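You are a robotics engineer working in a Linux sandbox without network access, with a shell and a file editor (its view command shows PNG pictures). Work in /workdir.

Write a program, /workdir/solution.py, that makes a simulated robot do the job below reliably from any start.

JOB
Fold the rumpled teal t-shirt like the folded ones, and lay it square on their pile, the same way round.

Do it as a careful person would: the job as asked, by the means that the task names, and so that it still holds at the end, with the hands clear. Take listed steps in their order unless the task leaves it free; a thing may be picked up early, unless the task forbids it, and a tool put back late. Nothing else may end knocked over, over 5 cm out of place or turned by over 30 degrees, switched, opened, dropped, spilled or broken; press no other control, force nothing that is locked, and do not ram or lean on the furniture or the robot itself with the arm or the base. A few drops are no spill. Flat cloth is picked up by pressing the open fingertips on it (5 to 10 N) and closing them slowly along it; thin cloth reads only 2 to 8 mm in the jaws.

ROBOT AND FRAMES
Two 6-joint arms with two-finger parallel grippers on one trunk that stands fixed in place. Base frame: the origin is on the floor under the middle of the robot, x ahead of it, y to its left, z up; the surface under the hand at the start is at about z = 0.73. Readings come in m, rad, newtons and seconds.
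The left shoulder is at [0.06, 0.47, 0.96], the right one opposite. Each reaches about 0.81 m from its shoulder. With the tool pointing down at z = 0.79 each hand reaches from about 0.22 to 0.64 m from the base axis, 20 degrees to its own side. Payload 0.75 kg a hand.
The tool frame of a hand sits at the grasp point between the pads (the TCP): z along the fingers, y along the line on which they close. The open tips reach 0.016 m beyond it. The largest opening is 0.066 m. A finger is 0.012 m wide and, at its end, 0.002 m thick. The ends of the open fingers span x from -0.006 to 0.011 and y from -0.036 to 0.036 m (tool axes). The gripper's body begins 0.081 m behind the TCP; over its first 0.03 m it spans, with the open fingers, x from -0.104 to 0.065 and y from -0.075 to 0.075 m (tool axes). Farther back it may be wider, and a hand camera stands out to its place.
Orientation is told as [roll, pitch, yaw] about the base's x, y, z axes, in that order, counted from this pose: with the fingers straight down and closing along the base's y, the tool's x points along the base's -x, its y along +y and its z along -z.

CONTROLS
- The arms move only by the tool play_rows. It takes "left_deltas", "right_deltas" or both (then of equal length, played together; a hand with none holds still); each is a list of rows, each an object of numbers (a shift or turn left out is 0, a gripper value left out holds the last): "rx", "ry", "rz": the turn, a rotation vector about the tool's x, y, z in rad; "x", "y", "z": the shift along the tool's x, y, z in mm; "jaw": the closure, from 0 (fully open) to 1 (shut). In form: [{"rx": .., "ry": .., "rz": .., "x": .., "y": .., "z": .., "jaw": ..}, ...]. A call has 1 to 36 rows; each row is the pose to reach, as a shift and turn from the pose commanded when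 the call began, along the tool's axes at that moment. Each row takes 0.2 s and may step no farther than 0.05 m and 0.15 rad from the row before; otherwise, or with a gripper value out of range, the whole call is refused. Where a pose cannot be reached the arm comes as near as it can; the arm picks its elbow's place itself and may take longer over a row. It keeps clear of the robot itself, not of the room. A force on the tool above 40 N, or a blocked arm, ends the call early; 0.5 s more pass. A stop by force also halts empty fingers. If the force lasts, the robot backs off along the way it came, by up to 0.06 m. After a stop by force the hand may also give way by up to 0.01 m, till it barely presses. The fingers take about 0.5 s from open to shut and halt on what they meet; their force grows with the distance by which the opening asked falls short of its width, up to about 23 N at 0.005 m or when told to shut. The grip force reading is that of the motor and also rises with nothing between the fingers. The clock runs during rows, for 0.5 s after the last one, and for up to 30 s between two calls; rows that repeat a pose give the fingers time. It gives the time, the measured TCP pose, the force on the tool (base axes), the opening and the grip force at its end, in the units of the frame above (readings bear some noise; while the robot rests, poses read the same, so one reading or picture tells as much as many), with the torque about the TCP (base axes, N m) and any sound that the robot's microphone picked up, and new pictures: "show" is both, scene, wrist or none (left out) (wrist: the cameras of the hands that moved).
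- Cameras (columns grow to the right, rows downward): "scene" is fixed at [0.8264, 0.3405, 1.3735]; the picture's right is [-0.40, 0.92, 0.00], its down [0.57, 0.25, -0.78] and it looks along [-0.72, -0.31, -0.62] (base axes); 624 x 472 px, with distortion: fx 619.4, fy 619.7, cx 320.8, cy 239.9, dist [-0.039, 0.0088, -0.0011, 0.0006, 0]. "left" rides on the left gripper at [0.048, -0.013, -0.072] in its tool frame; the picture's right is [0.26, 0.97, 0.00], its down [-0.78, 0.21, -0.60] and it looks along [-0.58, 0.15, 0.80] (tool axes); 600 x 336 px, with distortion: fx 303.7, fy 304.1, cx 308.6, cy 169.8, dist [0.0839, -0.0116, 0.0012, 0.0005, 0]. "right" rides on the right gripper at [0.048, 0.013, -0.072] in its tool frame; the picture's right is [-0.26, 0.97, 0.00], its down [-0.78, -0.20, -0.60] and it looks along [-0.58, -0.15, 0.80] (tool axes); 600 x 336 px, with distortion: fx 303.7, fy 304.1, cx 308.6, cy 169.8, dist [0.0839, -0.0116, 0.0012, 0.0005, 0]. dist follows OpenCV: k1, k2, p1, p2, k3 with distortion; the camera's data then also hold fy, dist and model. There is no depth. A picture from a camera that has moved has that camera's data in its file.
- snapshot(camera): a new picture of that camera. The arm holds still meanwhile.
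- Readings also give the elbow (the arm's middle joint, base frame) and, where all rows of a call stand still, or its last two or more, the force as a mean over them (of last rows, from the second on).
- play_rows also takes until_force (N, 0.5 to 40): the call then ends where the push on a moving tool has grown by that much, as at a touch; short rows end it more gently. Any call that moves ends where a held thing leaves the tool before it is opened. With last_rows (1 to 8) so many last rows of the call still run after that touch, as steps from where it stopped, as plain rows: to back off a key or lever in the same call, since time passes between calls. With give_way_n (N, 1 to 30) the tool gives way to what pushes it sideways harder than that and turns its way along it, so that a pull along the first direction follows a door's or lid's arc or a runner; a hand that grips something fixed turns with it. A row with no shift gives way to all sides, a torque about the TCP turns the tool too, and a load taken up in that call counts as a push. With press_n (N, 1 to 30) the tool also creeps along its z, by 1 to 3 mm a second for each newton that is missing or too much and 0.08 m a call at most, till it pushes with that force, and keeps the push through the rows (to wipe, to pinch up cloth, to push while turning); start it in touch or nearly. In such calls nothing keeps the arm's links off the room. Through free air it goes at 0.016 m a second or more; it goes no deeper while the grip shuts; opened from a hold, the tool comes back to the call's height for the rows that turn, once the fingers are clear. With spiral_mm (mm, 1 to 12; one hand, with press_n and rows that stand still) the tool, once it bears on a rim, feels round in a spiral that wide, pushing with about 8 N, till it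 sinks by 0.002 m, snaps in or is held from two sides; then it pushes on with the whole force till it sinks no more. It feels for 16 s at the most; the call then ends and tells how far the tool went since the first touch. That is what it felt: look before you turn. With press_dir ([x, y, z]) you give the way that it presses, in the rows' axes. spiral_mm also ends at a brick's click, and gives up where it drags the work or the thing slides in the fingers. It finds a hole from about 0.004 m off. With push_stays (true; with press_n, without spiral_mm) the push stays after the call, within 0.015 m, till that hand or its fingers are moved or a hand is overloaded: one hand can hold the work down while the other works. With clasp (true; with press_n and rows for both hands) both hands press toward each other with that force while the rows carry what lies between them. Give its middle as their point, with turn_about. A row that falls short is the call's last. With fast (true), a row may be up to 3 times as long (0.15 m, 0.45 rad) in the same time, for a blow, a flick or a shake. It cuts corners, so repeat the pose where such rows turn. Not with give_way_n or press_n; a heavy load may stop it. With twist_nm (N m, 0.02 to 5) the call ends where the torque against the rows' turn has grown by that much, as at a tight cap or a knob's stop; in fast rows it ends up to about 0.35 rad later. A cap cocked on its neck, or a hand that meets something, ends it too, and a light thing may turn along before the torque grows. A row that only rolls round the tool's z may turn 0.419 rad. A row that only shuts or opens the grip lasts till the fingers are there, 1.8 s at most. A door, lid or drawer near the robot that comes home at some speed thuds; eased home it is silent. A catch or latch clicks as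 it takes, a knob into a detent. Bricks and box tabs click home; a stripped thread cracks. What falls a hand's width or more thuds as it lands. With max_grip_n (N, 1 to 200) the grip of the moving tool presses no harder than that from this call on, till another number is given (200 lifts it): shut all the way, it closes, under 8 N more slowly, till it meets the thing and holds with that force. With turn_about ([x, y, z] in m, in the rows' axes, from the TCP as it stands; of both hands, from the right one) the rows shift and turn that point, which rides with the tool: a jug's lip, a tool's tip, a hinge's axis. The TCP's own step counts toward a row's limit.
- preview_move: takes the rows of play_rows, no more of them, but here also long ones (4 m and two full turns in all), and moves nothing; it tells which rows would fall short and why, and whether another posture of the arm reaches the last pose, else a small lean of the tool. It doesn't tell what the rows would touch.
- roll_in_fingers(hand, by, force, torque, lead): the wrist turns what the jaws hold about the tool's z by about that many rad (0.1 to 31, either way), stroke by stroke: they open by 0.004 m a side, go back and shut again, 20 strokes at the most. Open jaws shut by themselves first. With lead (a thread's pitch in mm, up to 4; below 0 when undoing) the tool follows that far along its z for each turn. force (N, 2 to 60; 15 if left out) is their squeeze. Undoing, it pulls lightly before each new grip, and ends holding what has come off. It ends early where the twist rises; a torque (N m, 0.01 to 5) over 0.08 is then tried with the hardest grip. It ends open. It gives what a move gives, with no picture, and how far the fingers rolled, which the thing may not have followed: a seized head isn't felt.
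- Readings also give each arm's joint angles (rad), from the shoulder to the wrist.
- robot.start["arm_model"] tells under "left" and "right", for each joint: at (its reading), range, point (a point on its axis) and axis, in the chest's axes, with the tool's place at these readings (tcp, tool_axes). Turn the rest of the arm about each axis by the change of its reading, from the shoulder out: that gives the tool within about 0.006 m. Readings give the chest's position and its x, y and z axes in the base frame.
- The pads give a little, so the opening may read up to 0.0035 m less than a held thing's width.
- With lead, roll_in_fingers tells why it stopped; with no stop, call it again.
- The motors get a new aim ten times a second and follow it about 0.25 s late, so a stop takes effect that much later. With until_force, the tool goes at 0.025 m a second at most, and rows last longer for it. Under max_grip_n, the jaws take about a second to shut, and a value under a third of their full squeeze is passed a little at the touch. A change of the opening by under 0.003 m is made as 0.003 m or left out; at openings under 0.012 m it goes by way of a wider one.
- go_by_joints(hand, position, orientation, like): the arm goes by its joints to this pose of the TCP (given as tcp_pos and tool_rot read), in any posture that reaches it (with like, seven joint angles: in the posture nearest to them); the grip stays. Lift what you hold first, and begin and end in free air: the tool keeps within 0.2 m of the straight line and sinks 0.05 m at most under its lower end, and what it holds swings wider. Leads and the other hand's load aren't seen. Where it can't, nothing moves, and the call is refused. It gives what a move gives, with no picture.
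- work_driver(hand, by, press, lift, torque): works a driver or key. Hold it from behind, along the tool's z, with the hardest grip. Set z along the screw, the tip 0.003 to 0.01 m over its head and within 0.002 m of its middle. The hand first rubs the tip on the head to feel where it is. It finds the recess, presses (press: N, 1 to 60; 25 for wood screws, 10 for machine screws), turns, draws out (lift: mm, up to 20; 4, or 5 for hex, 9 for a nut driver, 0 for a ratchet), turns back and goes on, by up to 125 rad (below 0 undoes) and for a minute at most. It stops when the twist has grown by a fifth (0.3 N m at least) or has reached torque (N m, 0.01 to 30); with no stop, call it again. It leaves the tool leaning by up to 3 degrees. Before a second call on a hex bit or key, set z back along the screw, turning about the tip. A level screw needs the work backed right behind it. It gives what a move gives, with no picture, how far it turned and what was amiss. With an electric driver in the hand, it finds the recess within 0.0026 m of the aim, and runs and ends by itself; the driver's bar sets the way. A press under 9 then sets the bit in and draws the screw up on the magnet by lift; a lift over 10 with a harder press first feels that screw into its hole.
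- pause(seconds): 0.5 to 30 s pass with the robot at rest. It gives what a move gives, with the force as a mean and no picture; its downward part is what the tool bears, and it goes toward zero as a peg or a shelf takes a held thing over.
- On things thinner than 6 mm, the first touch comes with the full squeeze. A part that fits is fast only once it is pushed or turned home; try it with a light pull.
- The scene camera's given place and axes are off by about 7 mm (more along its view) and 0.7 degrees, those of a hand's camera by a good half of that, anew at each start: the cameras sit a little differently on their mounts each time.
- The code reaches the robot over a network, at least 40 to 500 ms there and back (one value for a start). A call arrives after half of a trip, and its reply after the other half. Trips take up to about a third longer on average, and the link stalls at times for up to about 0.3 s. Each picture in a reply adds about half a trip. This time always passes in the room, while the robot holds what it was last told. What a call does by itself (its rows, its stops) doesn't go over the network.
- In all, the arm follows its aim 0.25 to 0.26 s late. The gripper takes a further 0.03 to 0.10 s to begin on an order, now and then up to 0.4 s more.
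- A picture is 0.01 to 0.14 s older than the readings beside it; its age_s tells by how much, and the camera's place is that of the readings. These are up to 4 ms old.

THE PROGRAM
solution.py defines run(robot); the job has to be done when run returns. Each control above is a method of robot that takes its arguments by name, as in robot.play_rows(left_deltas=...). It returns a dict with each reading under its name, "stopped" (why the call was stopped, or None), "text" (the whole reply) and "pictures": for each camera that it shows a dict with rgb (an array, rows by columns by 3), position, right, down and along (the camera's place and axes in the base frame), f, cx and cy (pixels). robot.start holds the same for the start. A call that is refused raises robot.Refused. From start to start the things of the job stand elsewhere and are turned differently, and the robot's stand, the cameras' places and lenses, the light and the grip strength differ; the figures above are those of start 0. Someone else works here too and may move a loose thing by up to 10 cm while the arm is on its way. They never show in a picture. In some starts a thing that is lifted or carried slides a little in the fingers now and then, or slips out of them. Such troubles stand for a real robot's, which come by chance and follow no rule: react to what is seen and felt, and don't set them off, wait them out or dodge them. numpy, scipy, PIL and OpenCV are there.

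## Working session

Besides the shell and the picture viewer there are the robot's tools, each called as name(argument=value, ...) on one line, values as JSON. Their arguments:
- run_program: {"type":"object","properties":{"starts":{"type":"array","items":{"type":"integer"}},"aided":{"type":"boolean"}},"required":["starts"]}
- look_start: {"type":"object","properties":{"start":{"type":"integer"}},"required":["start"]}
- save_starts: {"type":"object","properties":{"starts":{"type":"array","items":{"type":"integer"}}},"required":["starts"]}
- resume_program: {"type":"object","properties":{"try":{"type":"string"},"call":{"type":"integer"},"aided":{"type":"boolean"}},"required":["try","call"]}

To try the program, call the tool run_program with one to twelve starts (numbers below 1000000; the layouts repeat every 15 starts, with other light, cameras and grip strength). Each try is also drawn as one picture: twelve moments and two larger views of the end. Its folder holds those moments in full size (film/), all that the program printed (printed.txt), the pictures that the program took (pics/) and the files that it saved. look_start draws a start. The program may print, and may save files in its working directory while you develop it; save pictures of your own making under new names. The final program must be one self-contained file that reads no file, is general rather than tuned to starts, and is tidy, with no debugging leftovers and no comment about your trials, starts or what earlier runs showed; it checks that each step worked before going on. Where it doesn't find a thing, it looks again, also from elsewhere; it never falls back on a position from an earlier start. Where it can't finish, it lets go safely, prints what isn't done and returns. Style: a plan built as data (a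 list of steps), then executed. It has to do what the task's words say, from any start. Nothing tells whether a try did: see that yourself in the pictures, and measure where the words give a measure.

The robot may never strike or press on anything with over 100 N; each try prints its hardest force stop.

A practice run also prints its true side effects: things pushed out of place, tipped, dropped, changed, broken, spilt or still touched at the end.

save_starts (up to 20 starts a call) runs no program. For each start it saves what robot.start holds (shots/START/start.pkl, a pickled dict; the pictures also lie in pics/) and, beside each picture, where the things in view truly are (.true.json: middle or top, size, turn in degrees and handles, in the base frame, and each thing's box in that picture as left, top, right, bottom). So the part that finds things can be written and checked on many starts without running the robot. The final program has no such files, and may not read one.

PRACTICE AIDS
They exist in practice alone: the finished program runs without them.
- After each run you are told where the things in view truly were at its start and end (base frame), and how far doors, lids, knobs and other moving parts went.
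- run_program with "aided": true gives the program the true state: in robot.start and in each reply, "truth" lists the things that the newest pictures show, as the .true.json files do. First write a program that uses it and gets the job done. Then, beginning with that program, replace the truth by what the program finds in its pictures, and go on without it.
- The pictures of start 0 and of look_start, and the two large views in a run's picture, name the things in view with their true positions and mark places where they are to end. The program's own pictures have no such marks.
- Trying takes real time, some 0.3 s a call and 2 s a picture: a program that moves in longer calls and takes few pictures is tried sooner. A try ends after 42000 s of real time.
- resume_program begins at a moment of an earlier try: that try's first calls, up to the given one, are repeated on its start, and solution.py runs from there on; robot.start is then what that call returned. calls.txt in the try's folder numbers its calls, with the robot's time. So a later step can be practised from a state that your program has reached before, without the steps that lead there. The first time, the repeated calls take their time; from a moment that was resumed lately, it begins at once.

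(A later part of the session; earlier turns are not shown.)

View /workdir/viz/a.png

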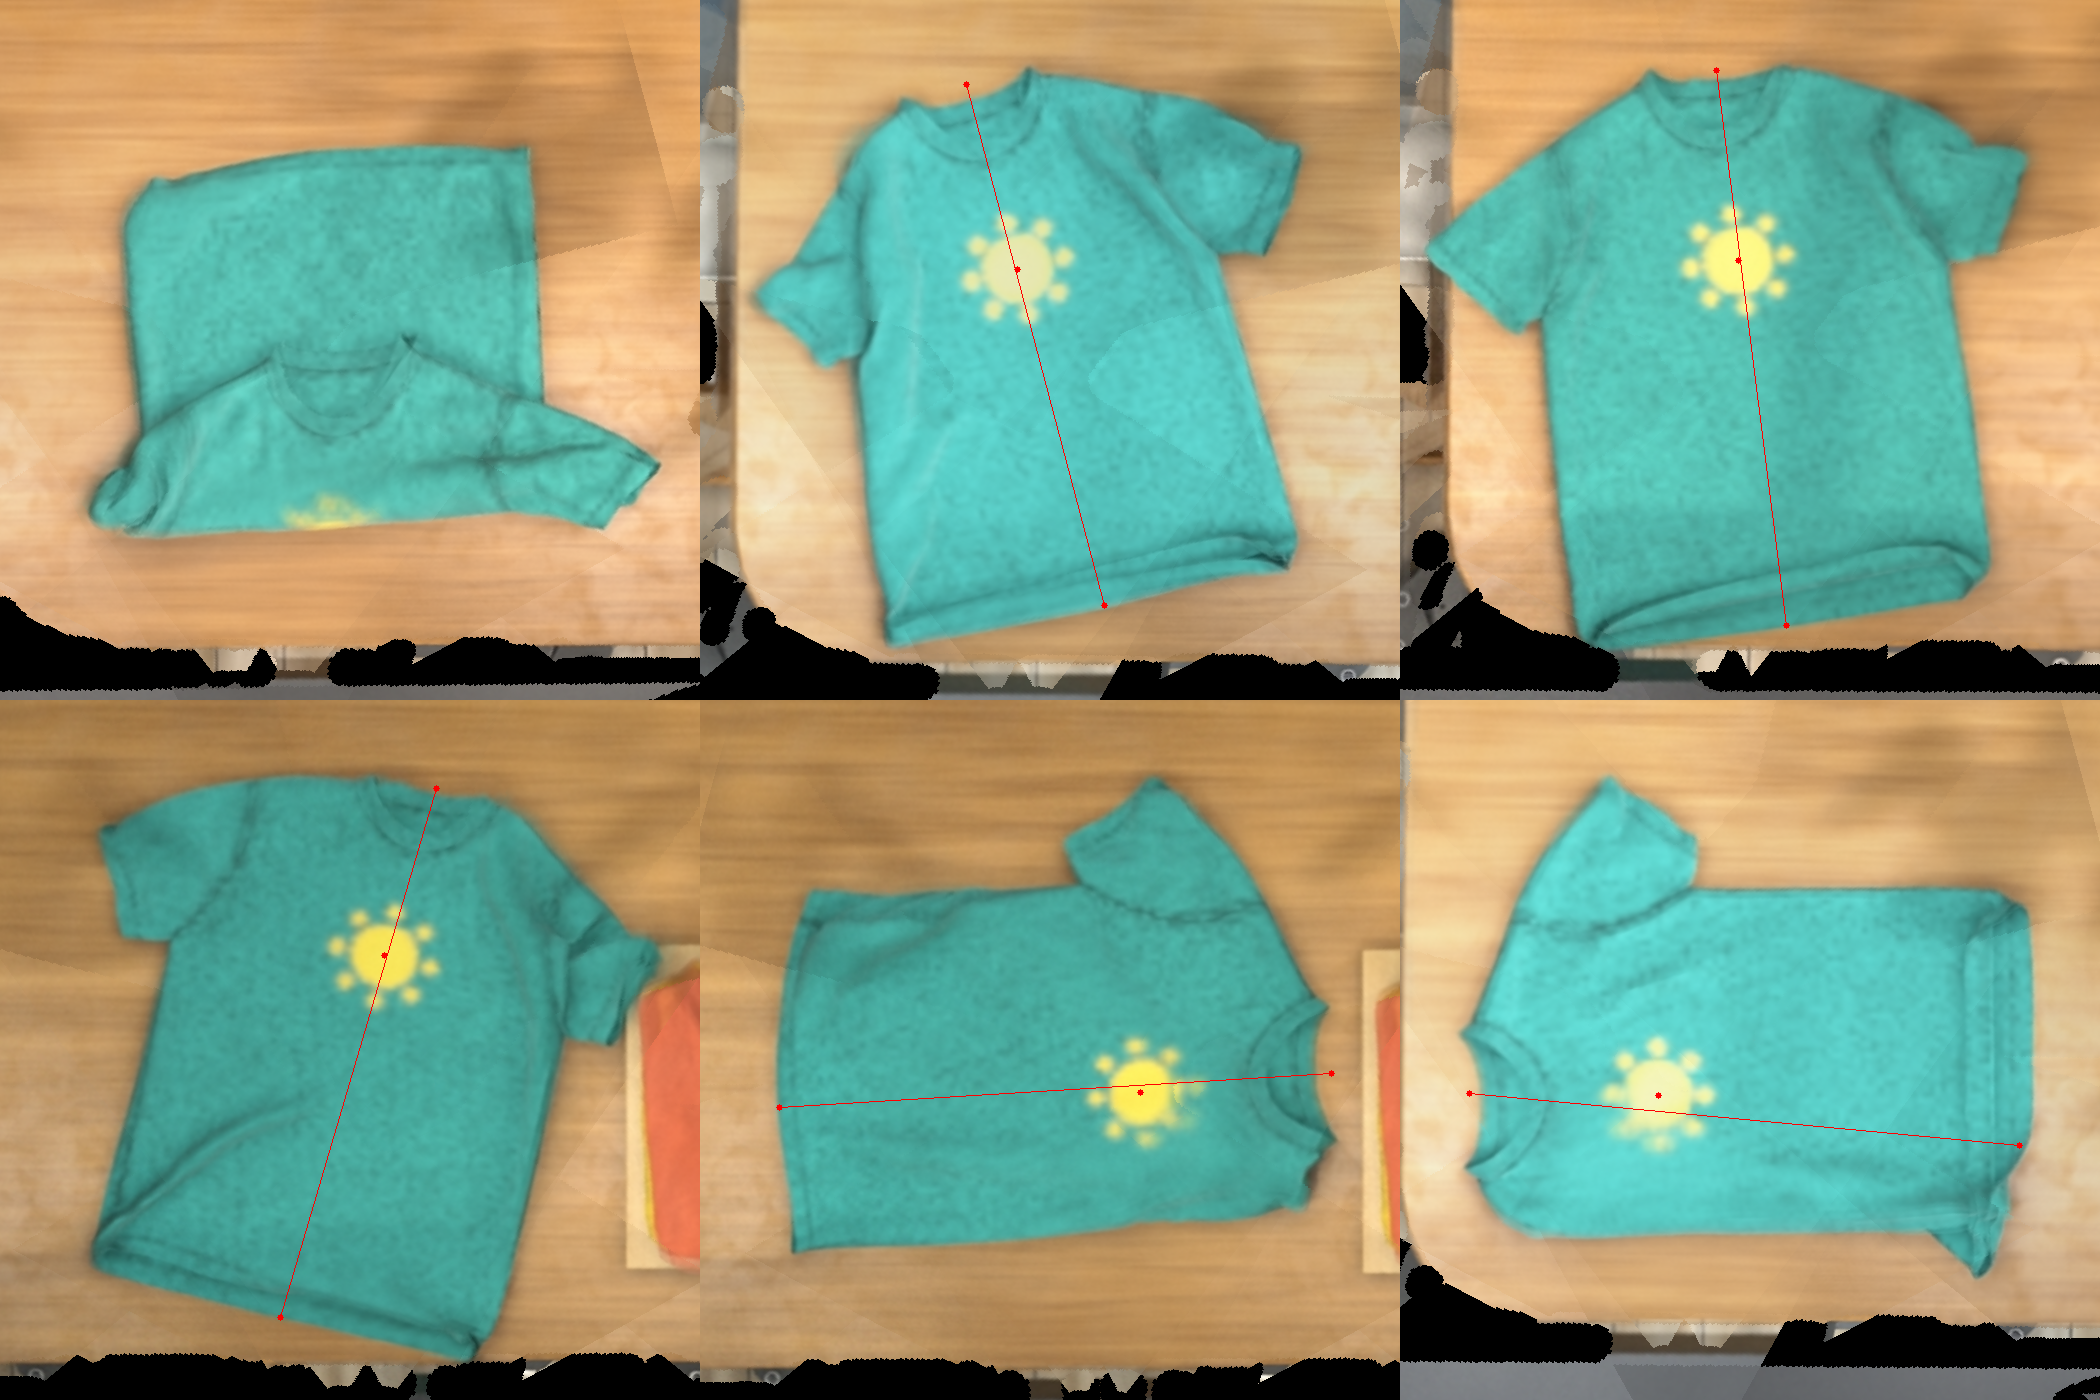

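```bash
cd /workdir; ls; ls dev runs; wc -l src/*.py; cat src/p1_arm.py
```

```text
dev
mont.py
pics
runs
shots
solution.py
src
start0
viz
dev:
base0.py
base1.py
c1.py
c2.py
c3.py
cal0.py
cal1.py
cal2.py
dry.py
e1.py
e2.py
e3.py
e4.py
e5.py
e6.py
e7.py
err_31.pkl
err_46.pkl
f0.py
f1.py
f2.py
f3.py
f4.py
f5.py
f6.py
f7.py
fake.py
fake_truth.py
g1.py
mk.sh
sheet.py
t1.py
t10.py
t2.py
t3.py
t4.py
t5.py
t6.py
t7.py
t8.py
t9.py
v1.py
vis0.py
wrap.py
x1.py
x2.py

runs:
002_start1
003_start1
004_start1
005_start0
005_start10
005_start11
005_start12
005_start13
005_start14
005_start2
005_start3
005_start4
005_start5
005_start7
005_start8
006_start17
006_start2
006_start32
006_start47
006_start62
006_start77
007_start17
007_start2
007_start32
007_start47
007_start62
007_start77
008_start17
008_start2
008_start32
008_start47
008_start62
008_start79
009_start1
009_start16
009_start31
009_start46
009_start61
009_start76
010_start1
010_start16
010_start31
010_start46
011_start105
011_start106
011_start107
011_start108
011_start109
011_start110
011_start111
011_start112
011_start113
011_start114
011_start115
011_start116
012_start107
012_start108
012_start110
012_start111
012_start113
012_start114
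  254 src/p1_arm.py
  260 src/p2_view.py
  234 src/p3_find.py
  189 src/p4_plan.py
  195 src/p5_job.py
 1132 total
"""Fold the teal t-shirt like the ones on the pile and lay it square on top of them.

The arms are first calibrated against the grain of the table. The shirt is then shaken out, laid
flat by its hem, both sides are folded under, and it is halved while it is carried to the pile.
Points on the table are complex numbers x + iy in the base frame; a direction is one of length 1.
"""
from collections import namedtuple

import cv2
import numpy as np
from scipy.optimize import least_squares
from scipy.spatial.transform import Rotation

TABLE_Z = 0.73
UP = np.array([0.0, 0.0, 1.0])


class Setback(Exception):
    """A step did not work out; the plan says where to go on from."""


# ---------------------------------------------------------------- geometry

def at(point, z):
    point = np.asarray(point)
    return np.stack(np.broadcast_arrays(point.real, point.imag, z), -1).astype(float)


def flat(position):
    return position[..., 0] + 1j * position[..., 1]


def unit(vector):
    return vector / np.abs(vector)


def turn(vector):
    return Rotation.from_rotvec(vector).as_matrix()


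def turn_between(first, second):
    """The rotation vector, in the axes of `first`, that leads to `second`."""
    return Rotation.from_matrix(first.T @ second).as_rotvec()


def excess(value):
    return np.maximum(value, 0.0) ** 2


FINGERS_DOWN = np.diag([-1.0, 1.0, -1.0])


def tool_axes(yaw, pitch=0.0, roll=0.0):
    """The hand's camera faces `yaw`; the fingers lean ahead by `pitch` and to the left by `roll`."""
    angles = np.stack(np.broadcast_arrays(yaw, -np.asarray(pitch), roll), -1)
    matrices = Rotation.from_euler("ZYX", angles.reshape(-1, 3)).as_matrix()
    return matrices.reshape(angles.shape[:-1] + (3, 3)) @ FINGERS_DOWN


# ---------------------------------------------------------------- arms

ELBOW = np.array([0.0596, 0.0, 0.3])
UPPER_ARM, ELBOW_OFFSET = np.linalg.norm(ELBOW), np.arctan2(ELBOW[0], ELBOW[2])
FOREARM, HAND, FINGERTIP, JAW_SPAN = 0.3, 0.2, 0.016, 0.066
WRIST_REACH, FULL_STRETCH = 0.58, 0.598
STAND_FRONT, STAND_TOP = 0.175, 0.85
GRIPPER_BODY = np.array([(x, side * y, z) for side in (1, -1) for x, y, z in (
    (0.068, 0.03, -0.081), (0.03, 0.075, -0.081), (-0.03, 0.075, -0.081), (-0.104, 0.03, -0.081),
    (-0.118, 0.02, -0.12), (0.07, 0.02, -0.12), (0.0, 0.055, -0.04), (0.0, 0.04, -HAND))])
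# Expected size of an arm's errors: joint offsets, shift and tilt of its base, shift and turn of its camera.
ERROR_SIZES = np.array([0.01, 0.01, 0.012, 0.04, 0.04, 0.07] + [0.004, 0.004, 0.012, 0.004, 0.004]
                       + [0.004] * 3 + [0.007] * 3)
ARM_ERRORS = 11

Pose = namedtuple("Pose", "position axes")


def gripper_body(position, axes):
    return position[..., None, :] + GRIPPER_BODY @ np.swapaxes(axes, -1, -2)


class Arm:
    """Kinematics of one arm, and the difference between where it reads and where it truly is."""

    def __init__(self, name, side):
        self.name, self.side = name, side
        self.shoulder = np.array([0.06, 0.47 * side, 0.96])
        self.errors = np.zeros(len(ERROR_SIZES))
        self.opening = JAW_SPAN
        self.read = self.angles = self.width = self.command = self.goal = self.fingers = None

    def take_reading(self, reply):
        axes = Rotation.from_euler("xyz", reply[f"{self.name}_tool_rot"]).as_matrix() @ FINGERS_DOWN
        self.read = Pose(np.array(reply[f"{self.name}_tcp_pos"]), axes)
        self.angles = np.delete(reply[f"{self.name}_joint angles"], 2)
        self.angles[[0, 3, 5]] *= -self.side
        self.width = reply[f"{self.name}_gripper_width"]

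    def stay(self):
        """Take the place where the hand has come to rest as the one commanded."""
        self.command, self.goal = self.read, self.pose()

    def links(self, angles):
        """A point on each joint's axis, that axis, and the pose of the tool."""
        position, axes, points, hinges = self.shoulder, np.eye(3), [], []
        for angle, hinge, link in zip(angles, np.eye(3)[[2, 1, 1, 2, 1, 2]],
                                      (0 * UP, ELBOW, FOREARM * UP, 0 * UP, 0 * UP, HAND * UP)):
            points.append(position)
            hinges.append(axes @ hinge)
            axes = axes @ turn(angle * hinge)
            position = position + axes @ link
        return np.array(points), np.array(hinges), Pose(position, axes)

    def solve(self, position, axes):
        """Joint angles for any number of poses, and the distance of the wrist from the shoulder."""
        wrist = position - HAND * axes[..., 2] - self.shoulder
        distance = np.linalg.norm(wrist, axis=-1)
        swing = np.angle(flat(wrist))
        bend = np.arccos(np.clip((distance ** 2 - UPPER_ARM ** 2 - FOREARM ** 2) / (2 * UPPER_ARM * FOREARM), -1, 1))
        lean = np.arctan2(np.abs(flat(wrist)), wrist[..., 2]) - np.angle(UPPER_ARM + FOREARM * np.exp(1j * bend))
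        out = np.exp(1j * swing)
        forearm = np.stack([at(out * np.cos(lean + bend), -np.sin(lean + bend)), at(1j * out, 0.0),
                            at(out * np.sin(lean + bend), np.cos(lean + bend))], -2)
        hand = forearm @ axes
        return np.stack([swing, lean - ELBOW_OFFSET, bend + ELBOW_OFFSET,
                         np.arctan2(hand[..., 1, 2], hand[..., 0, 2]), np.arccos(np.clip(hand[..., 2, 2], -1, 1)),
                         np.arctan2(hand[..., 2, 1], -hand[..., 2, 0])], -1), distance

    def strain(self, position, axes, floor=TABLE_Z):
        """Grows from 0 as a pose nears the arm's limits or the gripper nears the floor or the stand."""
        angles, distance = self.solve(position, axes)
        body = gripper_body(position, axes)
        off_stand = np.maximum(body[..., 0] - STAND_FRONT, body[..., 2] - STAND_TOP).min(-1)
        return (excess((distance - WRIST_REACH) / 0.015) + excess((np.abs(angles[..., 0]) - 1.6) / 0.2)
                + excess((angles[..., 1] - 1.12) / 0.07)
                + excess((angles[..., 2] - 2.9) / 0.12) + excess((np.abs(angles[..., 3]) - 2.0) / 0.4)
                + excess((angles[..., 4] - 2.0) / 0.12) + excess((0.45 - angles[..., 4]) / 0.2)
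                + excess((np.abs(angles[..., 5]) - 2.8) / 0.15)
                + excess((floor + 0.03 - body[..., 2].min(-1)) / 0.012) + excess((0.025 - off_stand) / 0.01))

    def within_reach(self, pose):
        """This pose, drawn toward the shoulder if the arm is too short for it."""
        wrist = pose.position - HAND * pose.axes[:, 2] - self.shoulder
        return Pose(pose.position - wrist * max(1 - FULL_STRETCH / np.linalg.norm(wrist), 0.0), pose.axes)

    def error_slope(self, angles, point):
        """How each of the errors shifts and turns something that rides on the hand at this point."""
        points, hinges, tool = self.links(angles)
        eye, zero = np.eye(3), np.zeros((3, 3))
        tilt = np.cross(eye[:2], point - at(0.4, TABLE_Z)).T
        return np.block([[np.cross(hinges, point - points).T, eye, tilt, tool.axes, zero],
                         [hinges.T, zero, eye[:, :2], zero, tool.axes]])

    def corrected(self, pose, angles, sign):
        twist = sign * self.error_slope(angles, pose.position)[:, :ARM_ERRORS] @ self.errors[:ARM_ERRORS]
        return Pose(pose.position + twist[:3], turn(twist[3:]) @ pose.axes)

    def pose(self):
        """Where the tool truly is."""
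        return self.corrected(self.read, self.angles, 1)

    def aim(self, pose):
        """The pose to command so that the tool truly comes to this one."""
        return self.corrected(pose, self.solve(*pose)[0], -1)


# ---------------------------------------------------------------- motion

ROW_SHIFT, ROW_TURN, ROWS_PER_CALL = 0.045, 0.135, 36
CLEAR_HEIGHT = 0.88

# Where the hands go next ({arm: Pose}), how wide they open on the way, and in how many rows at least.
Way = namedtuple("Way", "poses opening rows", defaults=(None, 1))


def rows_needed(first, second):
    return max(np.linalg.norm(second.position - first.position) / ROW_SHIFT,
               np.linalg.norm(turn_between(first.axes, second.axes)) / ROW_TURN)


def straight(arm, start, end, share):
    return Pose(start.position + share * (end.position - start.position),
                start.axes @ turn(share * turn_between(start.axes, end.axes)))


def by_joints(arm, start, end, share):
    """Between two poses in free air; the hand does not dip on the way."""
    first, last = arm.solve(*start)[0], arm.solve(*end)[0]
    position, axes = arm.links(first + share * (last - first))[2]
    lowest = min(start.position[2] + share * (end.position[2] - start.position[2]), 1.0)
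    return arm.within_reach(Pose(position + max(lowest - position[2], 0.0) * UP, axes))


class Body:
    """Moves both arms through true poses and keeps their readings."""

    def __init__(self, robot):
        self.robot = robot
        self.arms = self.left, self.right = Arm("left", 1), Arm("right", -1)
        self.reply = robot.start
        for arm in self.arms:
            arm.take_reading(robot.start)
            arm.stay()

    def move(self, *ways, between=straight, show=None, **options):
        """Go through the ways; returns why the robot stopped early, or None."""
        arms = [arm for arm in self.arms if any(arm in way.poses for way in ways)]
        paths = {arm: [(arm.goal, arm.opening)] for arm in arms}
        for way in ways:
            ends = {arm: (paths[arm][-1][0], way.poses.get(arm) or paths[arm][-1][0]) for arm in arms}
            samples = [[between(arm, *ends[arm], k / 8) for k in range(9)] for arm in arms]
            count = max(way.rows, int(np.ceil(8 * max(rows_needed(*pair) for poses in samples
                                                      for pair in zip(poses, poses[1:])))))
            for arm in arms:
                before = paths[arm][-1][1]
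                after = way.opening if way.opening is not None and arm in way.poses else before
                paths[arm] += [(between(arm, *ends[arm], k / count), before + (after - before) * k / count)
                               for k in range(1, count + 1)]
        return self.play({arm: path[1:] for arm, path in paths.items()}, show, **options)

    def play(self, paths, show=None, **options):
        length = len(next(iter(paths.values())))
        for first in range(0, length, ROWS_PER_CALL):
            call = dict(options)
            if show and first + ROWS_PER_CALL >= length:
                call["show"] = show
            for arm, path in paths.items():
                call[f"{arm.name}_deltas"] = self.rows(arm, path[first:first + ROWS_PER_CALL], options.get("fast"))
            self.reply = self.robot.play_rows(**call)
            for arm in self.arms:
                arm.take_reading(self.reply)
            for arm in paths:
                if self.reply["stopped"] or any(key.startswith(f"{arm.name} hand out") for key in self.reply):
                    arm.stay()
            if self.reply["stopped"]:
                return self.reply["stopped"]
        return None

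    @staticmethod
    def rows(arm, path, fast):
        origin, rows = arm.command, []
        longest = 3.25 if fast else 1.08
        for arm.goal, arm.opening in path:
            aim = arm.aim(arm.goal)
            arm.command = straight(arm, arm.command, aim, longest / max(rows_needed(arm.command, aim), longest))
            numbers = [*1000 * origin.axes.T @ (arm.command.position - origin.position),
                       *turn_between(origin.axes, arm.command.axes), np.clip(1 - arm.opening / JAW_SPAN, 0, 1)]
            rows.append(dict(zip(("x", "y", "z", "rx", "ry", "rz", "jaw"), map(float, numbers))))
        return rows

    def views(self):
        """The hand cameras' pictures of the last reply."""
        pictures = self.reply.get("pictures") or {}
        return [View(arm, pictures[arm.name]) for arm in self.arms if arm.name in pictures]
```

```bash
cd /workdir; cat src/p2_view.py; cat src/p3_find.py
```

```text
# ---------------------------------------------------------------- pictures

def blur(image, sigma):
    return cv2.GaussianBlur(np.asarray(image, np.float32), (0, 0), sigma)


def morph(mask, operation, radius):
    disc = cv2.getStructuringElement(cv2.MORPH_ELLIPSE, (2 * radius + 1,) * 2)
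    return cv2.morphologyEx(mask.astype(np.uint8), operation, disc) > 0


def outline_of(mask):
    """The pixels round the largest patch of a mask, or None."""
    contours = cv2.findContours(mask.astype(np.uint8), cv2.RETR_EXTERNAL, cv2.CHAIN_APPROX_NONE)[0]
    return max(contours, key=cv2.contourArea) if contours else None


def filled(contour, shape):
    mask = np.zeros(shape, np.uint8)
    return mask > 0 if contour is None else cv2.drawContours(mask, [contour], 0, 1, -1) > 0


class Grid:
    """A regular grid over a horizontal plane: rows run along x, columns along y."""

    def __init__(self, low, high, cell):
        self.low, self.cell = low, cell
        self.points = np.arange(low.real, high.real, cell)[:, None] + 1j * np.arange(low.imag, high.imag, cell)
        self.shape = self.points.shape

    def place_of(self, contour):
        return self.low + self.cell * (contour[:, 0, 1] + 1j * contour[:, 0, 0])

    def sample(self, image, points):
        """The image's values at these points, interpolated."""
        index = (np.asarray(points) - self.low) / self.cell
        row, column = np.clip(index.real, 0, self.shape[0] - 1.001), np.clip(index.imag, 0, self.shape[1] - 1.001)
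        i, j, u, v = row.astype(int), column.astype(int), row % 1, column % 1
        return ((1 - u) * ((1 - v) * image[i, j] + v * image[i, j + 1])
                + u * ((1 - v) * image[i + 1, j] + v * image[i + 1, j + 1]))

    def depth(self, mask):
        """How far each cell lies inside the mask; negative outside."""
        inner, outer = (cv2.distanceTransform(part.astype(np.uint8), cv2.DIST_L2, 5) for part in (mask, ~mask))
        return self.cell * np.where(mask, inner - 0.5, 0.5 - outer)


class View:
    """A hand camera's picture, the kinds of surface in it, and the camera's true place."""

    def __init__(self, arm, picture):
        self.arm, self.rgb = arm, picture["rgb"]
        self.lens = np.array([[picture["f"], 0, picture["cx"]], [0, picture["fy"], picture["cy"]], [0, 0, 1]])
        self.distortion = np.asarray(picture["dist"], float)
        self.read = Pose(np.asarray(picture["position"], float),
                         np.stack([picture["right"], picture["down"], picture["along"]], 1))
        self.mount = Pose(arm.read.axes.T @ (self.read.position - arm.read.position), arm.read.axes.T @ self.read.axes)
        self.slope = arm.error_slope(arm.angles, self.read.position)
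        self.twist = self.slope @ arm.errors
        red, green, blue = np.moveaxis(blur(self.rgb, 0.8) + 4, -1, 0)
        redness, blueness = np.log(red / green), np.log(blue / green)
        self.blueness = blueness
        self.shade = np.log(self.rgb.sum(-1, dtype=np.float32) + 10)
        self.teal = (redness < -0.22) & (blueness < 0.3 * -redness) & (green > 45)
        self.light = (red + green + blue) / np.percentile(red + green + blue, 85)
        self.hidden = morph(morph(~self.teal & (self.light < 0.42), cv2.MORPH_OPEN, 3), cv2.MORPH_DILATE, 4)
        if arm.fingers is not None and arm.width > JAW_SPAN - 0.004:
            self.hidden |= arm.fingers
        self.wood = (blueness < -0.24) & (blueness > -0.8) & (np.abs(redness + 0.6 * blueness) < 0.13)
        self.yellow = (blueness < -0.15) & (redness > -0.22) & (redness < 0.02 - 0.15 * blueness)
        self.orange = (redness > 0.33) & (redness > -1.3 * blueness) & (blueness < -0.05)

    def camera(self):
        return Pose(self.read.position + self.twist[:3], turn(self.twist[3:]) @ self.read.axes)

    def pixels_of(self, ray):
        x, y = (ray[..., k] / np.maximum(ray[..., 2], 1e-3) for k in (0, 1))
        k1, k2, p1, p2, k3 = self.distortion
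        r = np.minimum(x * x + y * y, 2.5)
        gain = 1 + r * (k1 + r * (k2 + r * k3))
        bent = np.stack([x * gain + 2 * p1 * x * y + p2 * (r + 2 * x * x),
                         y * gain + 2 * p2 * x * y + p1 * (r + 2 * y * y)], -1)
        return np.where((r < 2.5)[..., None], bent * self.lens.diagonal()[:2] + self.lens[:2, 2], -9).astype(np.float32)

    def chart(self, grid, z, *images):
        """Where the plane at this height is in sight, then each image as it lies on that plane."""
        pixels = self.pixels_of(self.rays_to(grid.points, z))
        layers = [cv2.remap(np.asarray(image, np.float32), pixels, None, cv2.INTER_LINEAR)
                  for image in (~self.hidden, *images)]
        return [layers[0] > 0.99] + layers[1:]

    def footprint(self, points):
        """The length of table that one pixel covers at these points."""
        origin = self.camera().position
        height = origin[2] - TABLE_Z
        return (np.abs(points - flat(origin)) ** 2 + height ** 2) / (height * self.lens[0, 0])

    def drift(self, points):
        """How these charted points of the table move as the camera shifts and turns."""
        ray = at(points, TABLE_Z) - self.camera().position
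        moves = [axis + 0 * ray for axis in np.eye(3)] + [np.cross(axis, ray) for axis in np.eye(3)]
        return np.stack([move[:, :2] - ray[:, :2] * move[:, 2:] / ray[:, 2:] for move in moves], -1)

    def rays_to(self, points, z=TABLE_Z):
        origin, axes = self.camera()
        return (at(points, z) - origin) @ axes

    def points_of(self, rays):
        origin, axes = self.camera()
        rays = rays @ axes.T
        return flat(origin + rays * (TABLE_Z - origin[2]) / rays[:, 2:])


def mask_fingers(arm, views):
    """The open fingers are what is dark in nearly every picture of a hand's camera."""
    own = [view for view in views if view.arm is arm]
    dark = np.percentile([view.light for view in own], 70, axis=0) < 0.6
    arm.fingers = morph(morph(dark, cv2.MORPH_OPEN, 3), cv2.MORPH_DILATE, 4)
    for view in own:
        view.hidden |= arm.fingers


# ---------------------------------------------------------------- calibration

GRAIN_GRID = Grid(0.14 - 0.6j, 0.955 + 0.455j, 0.002)
PATCH = 24

# Patches of the table in one view: their numbers, the rays to them, and how sharply each is fixed.
Ties = namedtuple("Ties", "view patches rays weights")


def grain(view):
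    """The table's fine texture, charted and of even contrast, and where it is known."""
    bare = morph(morph(view.wood, cv2.MORPH_CLOSE, 2), cv2.MORPH_ERODE, 5)
    seen, shade, bare = view.chart(GRAIN_GRID, TABLE_Z, view.shade, bare)
    known = (seen & (bare > 0.99) & (view.footprint(GRAIN_GRID.points) < 0.005)).astype(np.float32)

    def mean(image, sigma):
        return blur(image * known, sigma) / (blur(known, sigma) + 1e-3)

    detail = mean(shade, 0.8) - mean(shade, 4)
    return np.clip(detail / np.sqrt(mean(detail ** 2, 8) + 1e-6), -2, 2) * known, known


def search_grain(view, pattern, covered):
    """Shift and turn a view on the table to where its grain best fits the pattern."""
    texture, known = grain(view)
    middle = np.argwhere(known).mean(0)
    spectra = [np.fft.rfft2(image) for image in (pattern, covered)]
    fits = []
    for degrees in np.arange(-10.5, 10.6, 1.5):
        warp = cv2.getRotationMatrix2D(tuple(middle[::-1]), degrees, 1)
        match, overlap = (np.roll(np.fft.irfft2(spectrum * np.fft.rfft2(cv2.warpAffine(image, warp, known.shape[::-1])).conj(),
                                                known.shape), (35, 35), (0, 1))[:71, :71]
                          for spectrum, image in zip(spectra, (texture, known)))
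        score = match / np.sqrt(np.abs(overlap) + 1000)
        fits.append((score.max(), np.radians(degrees), np.unravel_index(score.argmax(), score.shape)))
    _, angle, (rows, columns) = max(fits)
    pivot = GRAIN_GRID.low + GRAIN_GRID.cell * complex(*middle)
    shift = (flat(view.camera().position) - pivot) * (np.exp(1j * angle) - 1)
    view.twist = view.twist + np.r_[at(shift + GRAIN_GRID.cell * complex(rows - 35, columns - 35), 0.0), angle * UP]


def tie_grain(view, pattern, covered, scales):
    """Settle a view on the pattern, coarse to fine; None where the two do not agree."""
    for scale in scales:
        texture, known = grain(view)
        texture, wanted = blur(texture, scale), blur(pattern, scale)
        shared = morph(known * covered, cv2.MORPH_ERODE, 2)
        if shared.sum() < 2000:
            return None
        gradient = np.stack(np.gradient((texture + wanted) / 2, GRAIN_GRID.cell), -1)[shared]
        slope = np.einsum("ni,nia->na", gradient, view.drift(GRAIN_GRID.points[shared]))
        misfit = (texture - wanted)[shared]
        trust = 1 / (1 + 2 * misfit ** 2)
        damping = np.diag([3e5] * 3 + [3e4] * 3)
        view.twist = view.twist + 1.5 * np.linalg.solve(slope.T * trust @ slope + damping, slope.T * trust @ misfit)
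    if np.corrcoef(texture[shared], wanted[shared])[0, 1] < 0.6:
        return None
    cells = np.argwhere(shared) // PATCH
    patches, index = np.unique(cells[:, 0] * 100 + cells[:, 1], return_inverse=True)
    weights = np.zeros((len(patches), 2, 2))
    np.add.at(weights, index, gradient[:, :, None] * gradient[:, None, :] * trust[:, None, None] / 30)
    middles = GRAIN_GRID.low + GRAIN_GRID.cell * PATCH * (patches // 100 + 1j * (patches % 100) + 0.5 + 0.5j)
    return Ties(view, patches, view.rays_to(middles), weights)


def fit_errors(arms, ties):
    """Find the errors of the arms with which all views put each patch in the same place.

    Returns the views that agree with the result.
    """
    patches, size = np.unique(np.concatenate([tie.patches for tie in ties])), len(ERROR_SIZES)
    prior = np.diag(np.tile(ERROR_SIZES, len(arms)) ** -2.0)
    trust = np.ones(len(ties))
    for _ in range(20):
        errors = np.concatenate([arm.errors for arm in arms])
        terms, total = [], np.zeros((len(patches), 2, 2)) + np.eye(2)
        mean_place, mean_slope = np.zeros((len(patches), 2)), np.zeros((len(patches), 2, len(errors)))
        for tie, share in zip(ties, trust):
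            view, index = tie.view, np.searchsorted(patches, tie.patches)
            view.twist = view.slope @ view.arm.errors
            points = view.points_of(tie.rays)
            place, slope = at(points, 0.0)[:, :2], np.zeros((len(points), 2, len(errors)))
            first = size * arms.index(view.arm)
            slope[..., first:first + size] = view.drift(points) @ view.slope
            weights = share * (tie.weights + 1e4 * np.eye(2))
            total[index] += weights
            mean_place[index] += np.einsum("nij,nj->ni", weights, place)
            mean_slope[index] += weights @ slope
            terms.append((index, place, slope, weights))
        total -= np.eye(2)
        mean_place, mean_slope = np.linalg.solve(total, mean_place[..., None])[..., 0], np.linalg.solve(total, mean_slope)
        normal, pull, misfits = prior.copy(), prior @ errors, []
        for index, place, slope, weights in terms:
            miss, slope = place - mean_place[index], slope - mean_slope[index]
            normal += np.einsum("nia,nib->ab", slope, weights @ slope)
            pull += np.einsum("nia,nij,nj->a", slope, weights, miss)
            misfits.append(np.sqrt(np.mean(miss ** 2)))
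        for arm, part in zip(arms, np.split(errors - np.linalg.solve(normal, pull), len(arms))):
            arm.errors = part
        trust = 1 / (1 + (np.array(misfits) / max(1.5 * np.median(misfits), 0.001)) ** 2) ** 2
    return [tie.view for tie, misfit in zip(ties, misfits) if misfit < 0.004]


def calibrate(arms, views):
    """Set the arms' errors from overlapping views of the table; returns the views that bear them out."""
    areas = {view: grain(view)[1].sum() for view in views}
    views = sorted((view for view in views if areas[view] > 3000), key=areas.get, reverse=True)
    if len(views) < 4:
        return []
    total, count = grain(views[0])
    ties = {views[0]: None}
    for view in views[1:] * 2:
        if view not in ties:
            view.twist = view.slope @ view.arm.errors
            pattern = total / np.sqrt(np.maximum(count * (count + 1) / 2, 1))
            search_grain(view, pattern, (count > 0).astype(np.float32))
            if tie_grain(view, pattern, count > 0, (2, 1.5, 1.2, 1, 0.7, 0.7)):
                ties[view] = grain(view)
                total, count = total + ties[view][0], count + ties[view][1]
    agreeing = list(ties)
    for _ in range(3):
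        charts = {view: grain(view) for view in agreeing}
        total, count = (sum(chart[k] for chart in charts.values()) for k in (0, 1))
        found = []
        for view in views:
            texture, known = charts.get(view, (0, 0))
            found.append(tie_grain(view, (total - texture) / np.maximum(count - known, 1), count > known, (1.2, 0.8, 0.7)))
        found = [tie for tie in found if tie]
        if len(found) < 4:
            return []
        agreeing = fit_errors(arms, found)
        for view in views:
            view.twist = view.slope @ view.arm.errors
        if len(agreeing) < 4:
            return []
    return agreeing


# ---------------------------------------------------------------- finding things

ROOM_GRID = Grid(0.05 - 0.9j, 1.2 + 0.7j, 0.004)
CLOTH_GRID = Grid(0.08 - 0.7j, 1.0 + 0.6j, 0.002)
CLOTH_Z = TABLE_Z + 0.005

# The small t-shirt as it lies flat.
HEM_WIDTH, SHIRT_LENGTH, NECK_TO_PRINT = 0.318, 0.43, 0.146

# A folded shirt: its middle, the direction of its collar, its size and the height of its top.
Folded = namedtuple("Folded", "middle collar width length top")


def mosaic(views, grid, z, *kinds):
    """Blend of the views' layers on a plane, the nearest and steepest counting most; and the views per cell."""
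    total, weights, count = 0, 0, 0
    for view in views:
        seen, *layers = view.chart(grid, z, *(getattr(view, kind) for kind in kinds))
        weight = seen * (0.002 / view.footprint(grid.points)) ** 3
        total, weights, count = total + weight * np.array(layers), weights + weight, count + seen
    return (*(total / (weights + 1e-9)), count)


def find_table(views):
    """How far each cell of ROOM_GRID lies inside the table's edge.

    The table is where the views' grain agrees, and the wood of the same colour that adjoins it.
    """
    textures = np.array([grain(view)[0] for view in views])
    pairs = np.abs(textures).sum(0) ** 2 - (textures ** 2).sum(0)
    agreement = blur(textures.sum(0) ** 2 - (textures ** 2).sum(0), 6) / (blur(pairs, 6) + 1)
    sure = morph(GRAIN_GRID.sample(np.pad(agreement[2:-2, 2:-2], 2), ROOM_GRID.points) > 0.65, cv2.MORPH_OPEN, 6)
    sure = filled(outline_of(morph(sure, cv2.MORPH_ERODE, 3)), ROOM_GRID.shape)
    if sure.sum() * ROOM_GRID.cell ** 2 < 0.06:
        return None
    wood, blueness, count = mosaic(views, ROOM_GRID, TABLE_Z, "wood", "blueness")
    alike = (wood > 0.7) & (count >= 2) & (blueness < np.median(blueness[sure & (wood > 0.7)]) + 0.11)
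    _, patches = cv2.connectedComponents(morph(alike | sure, cv2.MORPH_OPEN, 6).astype(np.uint8))
    hull = cv2.convexHull(outline_of(patches == np.bincount(patches[sure]).argmax()))
    box = filled(cv2.boxPoints(cv2.minAreaRect(hull)).round().astype(np.int32)[:, None], ROOM_GRID.shape)
    return ROOM_GRID.depth(filled(hull, ROOM_GRID.shape) | morph(box, cv2.MORPH_OPEN, 28))


def spot_pile(views, table):
    """Roughly where the pile's top shirt lies."""
    orange, _ = mosaic(views, ROOM_GRID, TABLE_Z + 0.04, "orange")
    contour = outline_of(morph((orange > 0.5) & (table > -0.08), cv2.MORPH_OPEN, 6))
    if contour is None or cv2.contourArea(contour) * ROOM_GRID.cell ** 2 < 0.01:
        return None
    return ROOM_GRID.points[filled(contour, ROOM_GRID.shape)].mean()


def evenly(points):
    """An outline anticlockwise, smoothed, with a point every 2 mm."""
    if np.sum(points.conj() * np.roll(points, -1)).imag < 0:
        points = points[::-1]
    points = sum(np.roll(points, k) for k in (-1, 0, 1)) / 3
    arc = np.r_[0, np.cumsum(np.abs(np.roll(points, -1) - points))]
    return np.interp(np.arange(0, arc[-1], 0.002), arc, np.r_[points, points[:1]])


def fit_rectangle(points):
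    """Middle, long direction, width and length of the box that most of an outline follows."""
    ways = np.exp(1j * np.radians(np.arange(0, 180, 0.5)))
    local = points * ways.conj()[:, None]
    low, high = (np.percentile([local.real, local.imag], share, axis=2) for share in (8, 92))
    size = high - low
    off = np.minimum(np.abs([local.real, local.imag] - low[..., None]), np.abs([local.real, local.imag] - high[..., None]))
    best = np.argmin(np.where(size[0] >= size[1], np.minimum(off.min(0) ** 2, 0.008 ** 2).sum(1), np.inf))
    return complex(*(low + high)[:, best] / 2) * ways[best], ways[best], size[1, best], size[0, best]


def find_pile(views, near):
    """The pile's top shirt, from views that see it from different sides."""
    grid = Grid(near - 0.22 - 0.22j, near + 0.22 + 0.22j, 0.002)

    def agreement(z):
        charts = [view.chart(grid, z, view.orange) for view in views]
        count, hits = sum(seen for seen, _ in charts), sum(seen * orange for seen, orange in charts)
        return ((hits > count - 0.5) & (count >= 2)).sum() / (((hits > 0.5) & (count >= 2)).sum() + 1)

    z = max(TABLE_Z + np.arange(0.01, 0.12, 0.004), key=agreement)
    orange, shade, count = mosaic(views, grid, z, "orange", "shade")
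    mask = morph(orange > 0.6, cv2.MORPH_OPEN, 2)
    contour = outline_of(mask)
    if contour is None or len(contour) < 200 or (grid.sample(count, grid.place_of(contour)) < 1).mean() > 0.03:
        return None
    outline = evenly(grid.place_of(contour))
    middle, way, width, length = fit_rectangle(outline)
    inside = morph(mask, cv2.MORPH_ERODE, 3)
    lines = np.abs(blur(shade, 0.8) - blur(shade, 2.5))
    local = (grid.points - middle) / way
    ends = [lines[inside & (np.abs(local.imag) < 0.06) & (np.abs(sign * local.real - length / 2 + 0.035) < 0.03)].mean()
            for sign in (1, -1)]
    if not (0.12 < width < length < 0.3 and max(ends) > 1.3 * min(ends)):
        return None
    way = way if ends[0] > ends[1] else -way
    along = ((outline - middle) / way).real
    return Folded(middle + way * (along.max() - length / 2) / 2, way, width, along.max() + length / 2, z + 0.011)


class Cloth:
    """The teal shirt as it lies: its outline, and the print if that shows."""

    def __init__(self, views, z=CLOTH_Z):
        grid = CLOTH_GRID
        teal, yellow, shade, count = mosaic(views, grid, z, "teal", "yellow", "shade")
        body = morph(teal > 0.7, cv2.MORPH_OPEN, 1)
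        emblem = (yellow > 0.5) & morph(body, cv2.MORPH_CLOSE, 22)
        contour = outline_of(morph(body | emblem | (teal + yellow > 0.7) & morph(emblem, cv2.MORPH_DILATE, 2),
                                   cv2.MORPH_CLOSE, 1))
        self.mask = filled(contour, grid.shape)
        self.area = self.mask.sum() * grid.cell ** 2
        self.whole = self.area > 0.008 and (count[morph(self.mask, cv2.MORPH_DILATE, 3)] == 0).sum() < 25
        if self.area == 0:
            return
        self.middle = grid.points[self.mask].mean()
        self.depth = grid.depth(self.mask)
        self.outline = evenly(grid.place_of(contour))
        self.plain = plain = morph(self.mask & ~morph(emblem, cv2.MORPH_DILATE, 2), cv2.MORPH_ERODE, 2)
        self.creases = plain * (blur(shade * plain, 3) / (blur(plain, 3) + 1e-3)
                                - blur(shade * plain, 0.7) / (blur(plain, 0.7) + 1e-3))
        disc = morph(emblem & self.mask, cv2.MORPH_OPEN, 8)
        self.emblem = grid.points[disc].mean() if disc.sum() * grid.cell ** 2 > 0.0012 else None

    def inside(self, points):
        return CLOTH_GRID.sample(self.depth, points)

    def has_moved(self, views):
        """Whether these views show bare table where the cloth lay."""
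        wood, _ = mosaic(views, CLOTH_GRID, TABLE_Z, "wood")
        yellow, _ = mosaic(views, CLOTH_GRID, TABLE_Z, "yellow")
        return morph((wood > 0.8) & (yellow < 0.2) & (self.depth > 0.01) & self.plain, cv2.MORPH_OPEN, 3).sum() > 80

    def tips(self, inset):
        """Two points just inside the ends of the cloth's longest extent."""
        spans = self.outline[:, None] - self.outline
        first, last = self.outline[list(np.unravel_index(np.abs(spans).argmax(), spans.shape))]
        cells = CLOTH_GRID.points[self.mask]
        return [tip + inset * unit(cells[np.abs(cells - tip) < 0.04].mean() - tip) for tip in (first, last)]

    def corners(self, span=15):
        """Indices of the outline's outward corners, and the angles it turns by there."""
        line = self.outline
        bend = np.angle((np.roll(line, -span) - line) / (line - np.roll(line, span)))
        peak = np.max([np.roll(bend, k) for k in range(-span // 2, span // 2 + 1)], 0)
        found = np.flatnonzero((bend == peak) & (bend > 0.7))
        return found, bend[found]

    def hem(self):
        """The stretch of the outline, corner to corner, that is the hem; None if it does not show."""
        line, best = self.outline, (1.0, None)
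        corners, _ = self.corners()
        for first in corners:
            for last in corners:
                edge = np.roll(line, -first)[:(last - first) % len(line) + 1]
                chord = edge[-1] - edge[0]
                if not -0.045 < abs(chord) - HEM_WIDTH < 0.03:
                    continue
                way = unit(chord)
                bow = np.abs(((edge - edge[0]) / way).imag).max()
                behind = edge[0] + chord * np.linspace(0.1, 0.9, 17)[:, None] + 1j * way * np.linspace(0.025, 0.12, 8)
                sides = [np.roll(line, -index)[step * 25] - line[index] for index, step in ((first, -1), (last, 1))]
                skew = max(abs(np.angle(side / (1j * way))) for side in sides)
                stitches = CLOTH_GRID.sample(self.creases, edge[10:-10, None] + 1j * way * np.arange(0.012, 0.03, 0.001))
                doubt = (((abs(chord) - HEM_WIDTH) / 0.06) ** 2 + (bow / 0.04) ** 2 + (skew / 0.9) ** 2
                         + 5 * (self.inside(behind) < 0).mean() + 0.5 * (stitches.mean(0).max() < 0.012))
                if doubt < best[0]:
                    best = (doubt, edge)
        return best[1]

    def reach(self, points, way, limit=0.4):
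        """How far the cloth goes on from each of these points in one direction."""
        steps = np.arange(0, limit, 0.001)
        outside = self.inside(np.asarray(points)[..., None] + np.asarray(way)[..., None] * steps) < 0
        return np.where(outside.any(-1), steps[outside.argmax(-1)], limit)

    def front(self):
        """The shirt's frame where it lies face up from hem to neck, else None."""
        if self.emblem is None:
            return None
        ways = np.exp(1j * np.radians(np.arange(0, 360, 2.0)))[:, None]
        starts = self.emblem + 1j * ways * np.linspace(-0.05, 0.05, 11)
        above, below = self.reach(starts, ways), self.reach(starts, -ways)
        misfit = (np.abs(above - NECK_TO_PRINT).mean(1) + np.abs(below - SHIRT_LENGTH + NECK_TO_PRINT).mean(1)
                  + 3 * below.std(1))
        if misfit.min() > 0.06:
            return None
        way = ways[misfit.argmin(), 0]
        across = np.arange(-0.09, 0.0905, 0.002)
        top = self.reach(self.emblem + 1j * way * across, way)
        notch, first, last = max((np.mean(np.linspace(top[i], top[j], j - i + 1) - top[i:j + 1]), i, j)
                                 for i in range(len(top)) for j in range(i + 35, min(i + 66, len(top)))
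                                 if abs(across[i] + across[j]) < 0.07)
        horns = self.emblem + way * (top[[first, last]] + 1j * across[[first, last]])
        hem = self.emblem - way * np.median(below[misfit.argmin()])
        if notch < 0.003 or abs(abs(horns.mean() - hem) - SHIRT_LENGTH) > 0.025:
            return None
        return Front(self, horns.mean(), hem)


class Front:
    """A shirt lying face up. Its frame has the hem at 0, x toward the neck and y to the left."""

    def __init__(self, cloth, neck, hem):
        self.cloth, self.neck = cloth, neck
        self.set_hem(hem)
        rows = np.linspace(0.04, 0.2, 17)
        edges = {side: cloth.reach(self.place(rows), side * 1j * self.way) for side in (1, -1)}
        spread = [side for side in edges if np.median(edges[side]) > 0.135]
        if len(spread) == 1:
            offsets = spread[0] * (edges[spread[0]] - HEM_WIDTH / 2)
        else:
            offsets = (edges[1] - edges[-1]) / 2
        offset = np.median(offsets * self.length / (self.length - rows))
        self.set_hem(self.place(1j * np.clip(offset, -0.03, 0.03)))

    def set_hem(self, point):
        self.hem, self.way, self.length = point, unit(self.neck - point), abs(self.neck - point)

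    def place(self, local):
        return self.hem + self.way * local

    def sides(self, side):
        """How far the cloth reaches to one side of the middle line, from the hem up to the shoulder."""
        return self.cloth.reach(self.place(np.linspace(0.03, self.length - 0.05, 35)), side * 1j * self.way)

    def ends(self, offset, inset=0.02):
        """The points just inside hem and shoulder on a line beside the middle."""
        starts = self.place(np.array([0.1, self.length - 0.1]) + 1j * offset)
        ways = np.array([-self.way, self.way])
        return starts + ways * (np.minimum(self.cloth.reach(starts, ways), [0.12, 0.095]) - inset)
```

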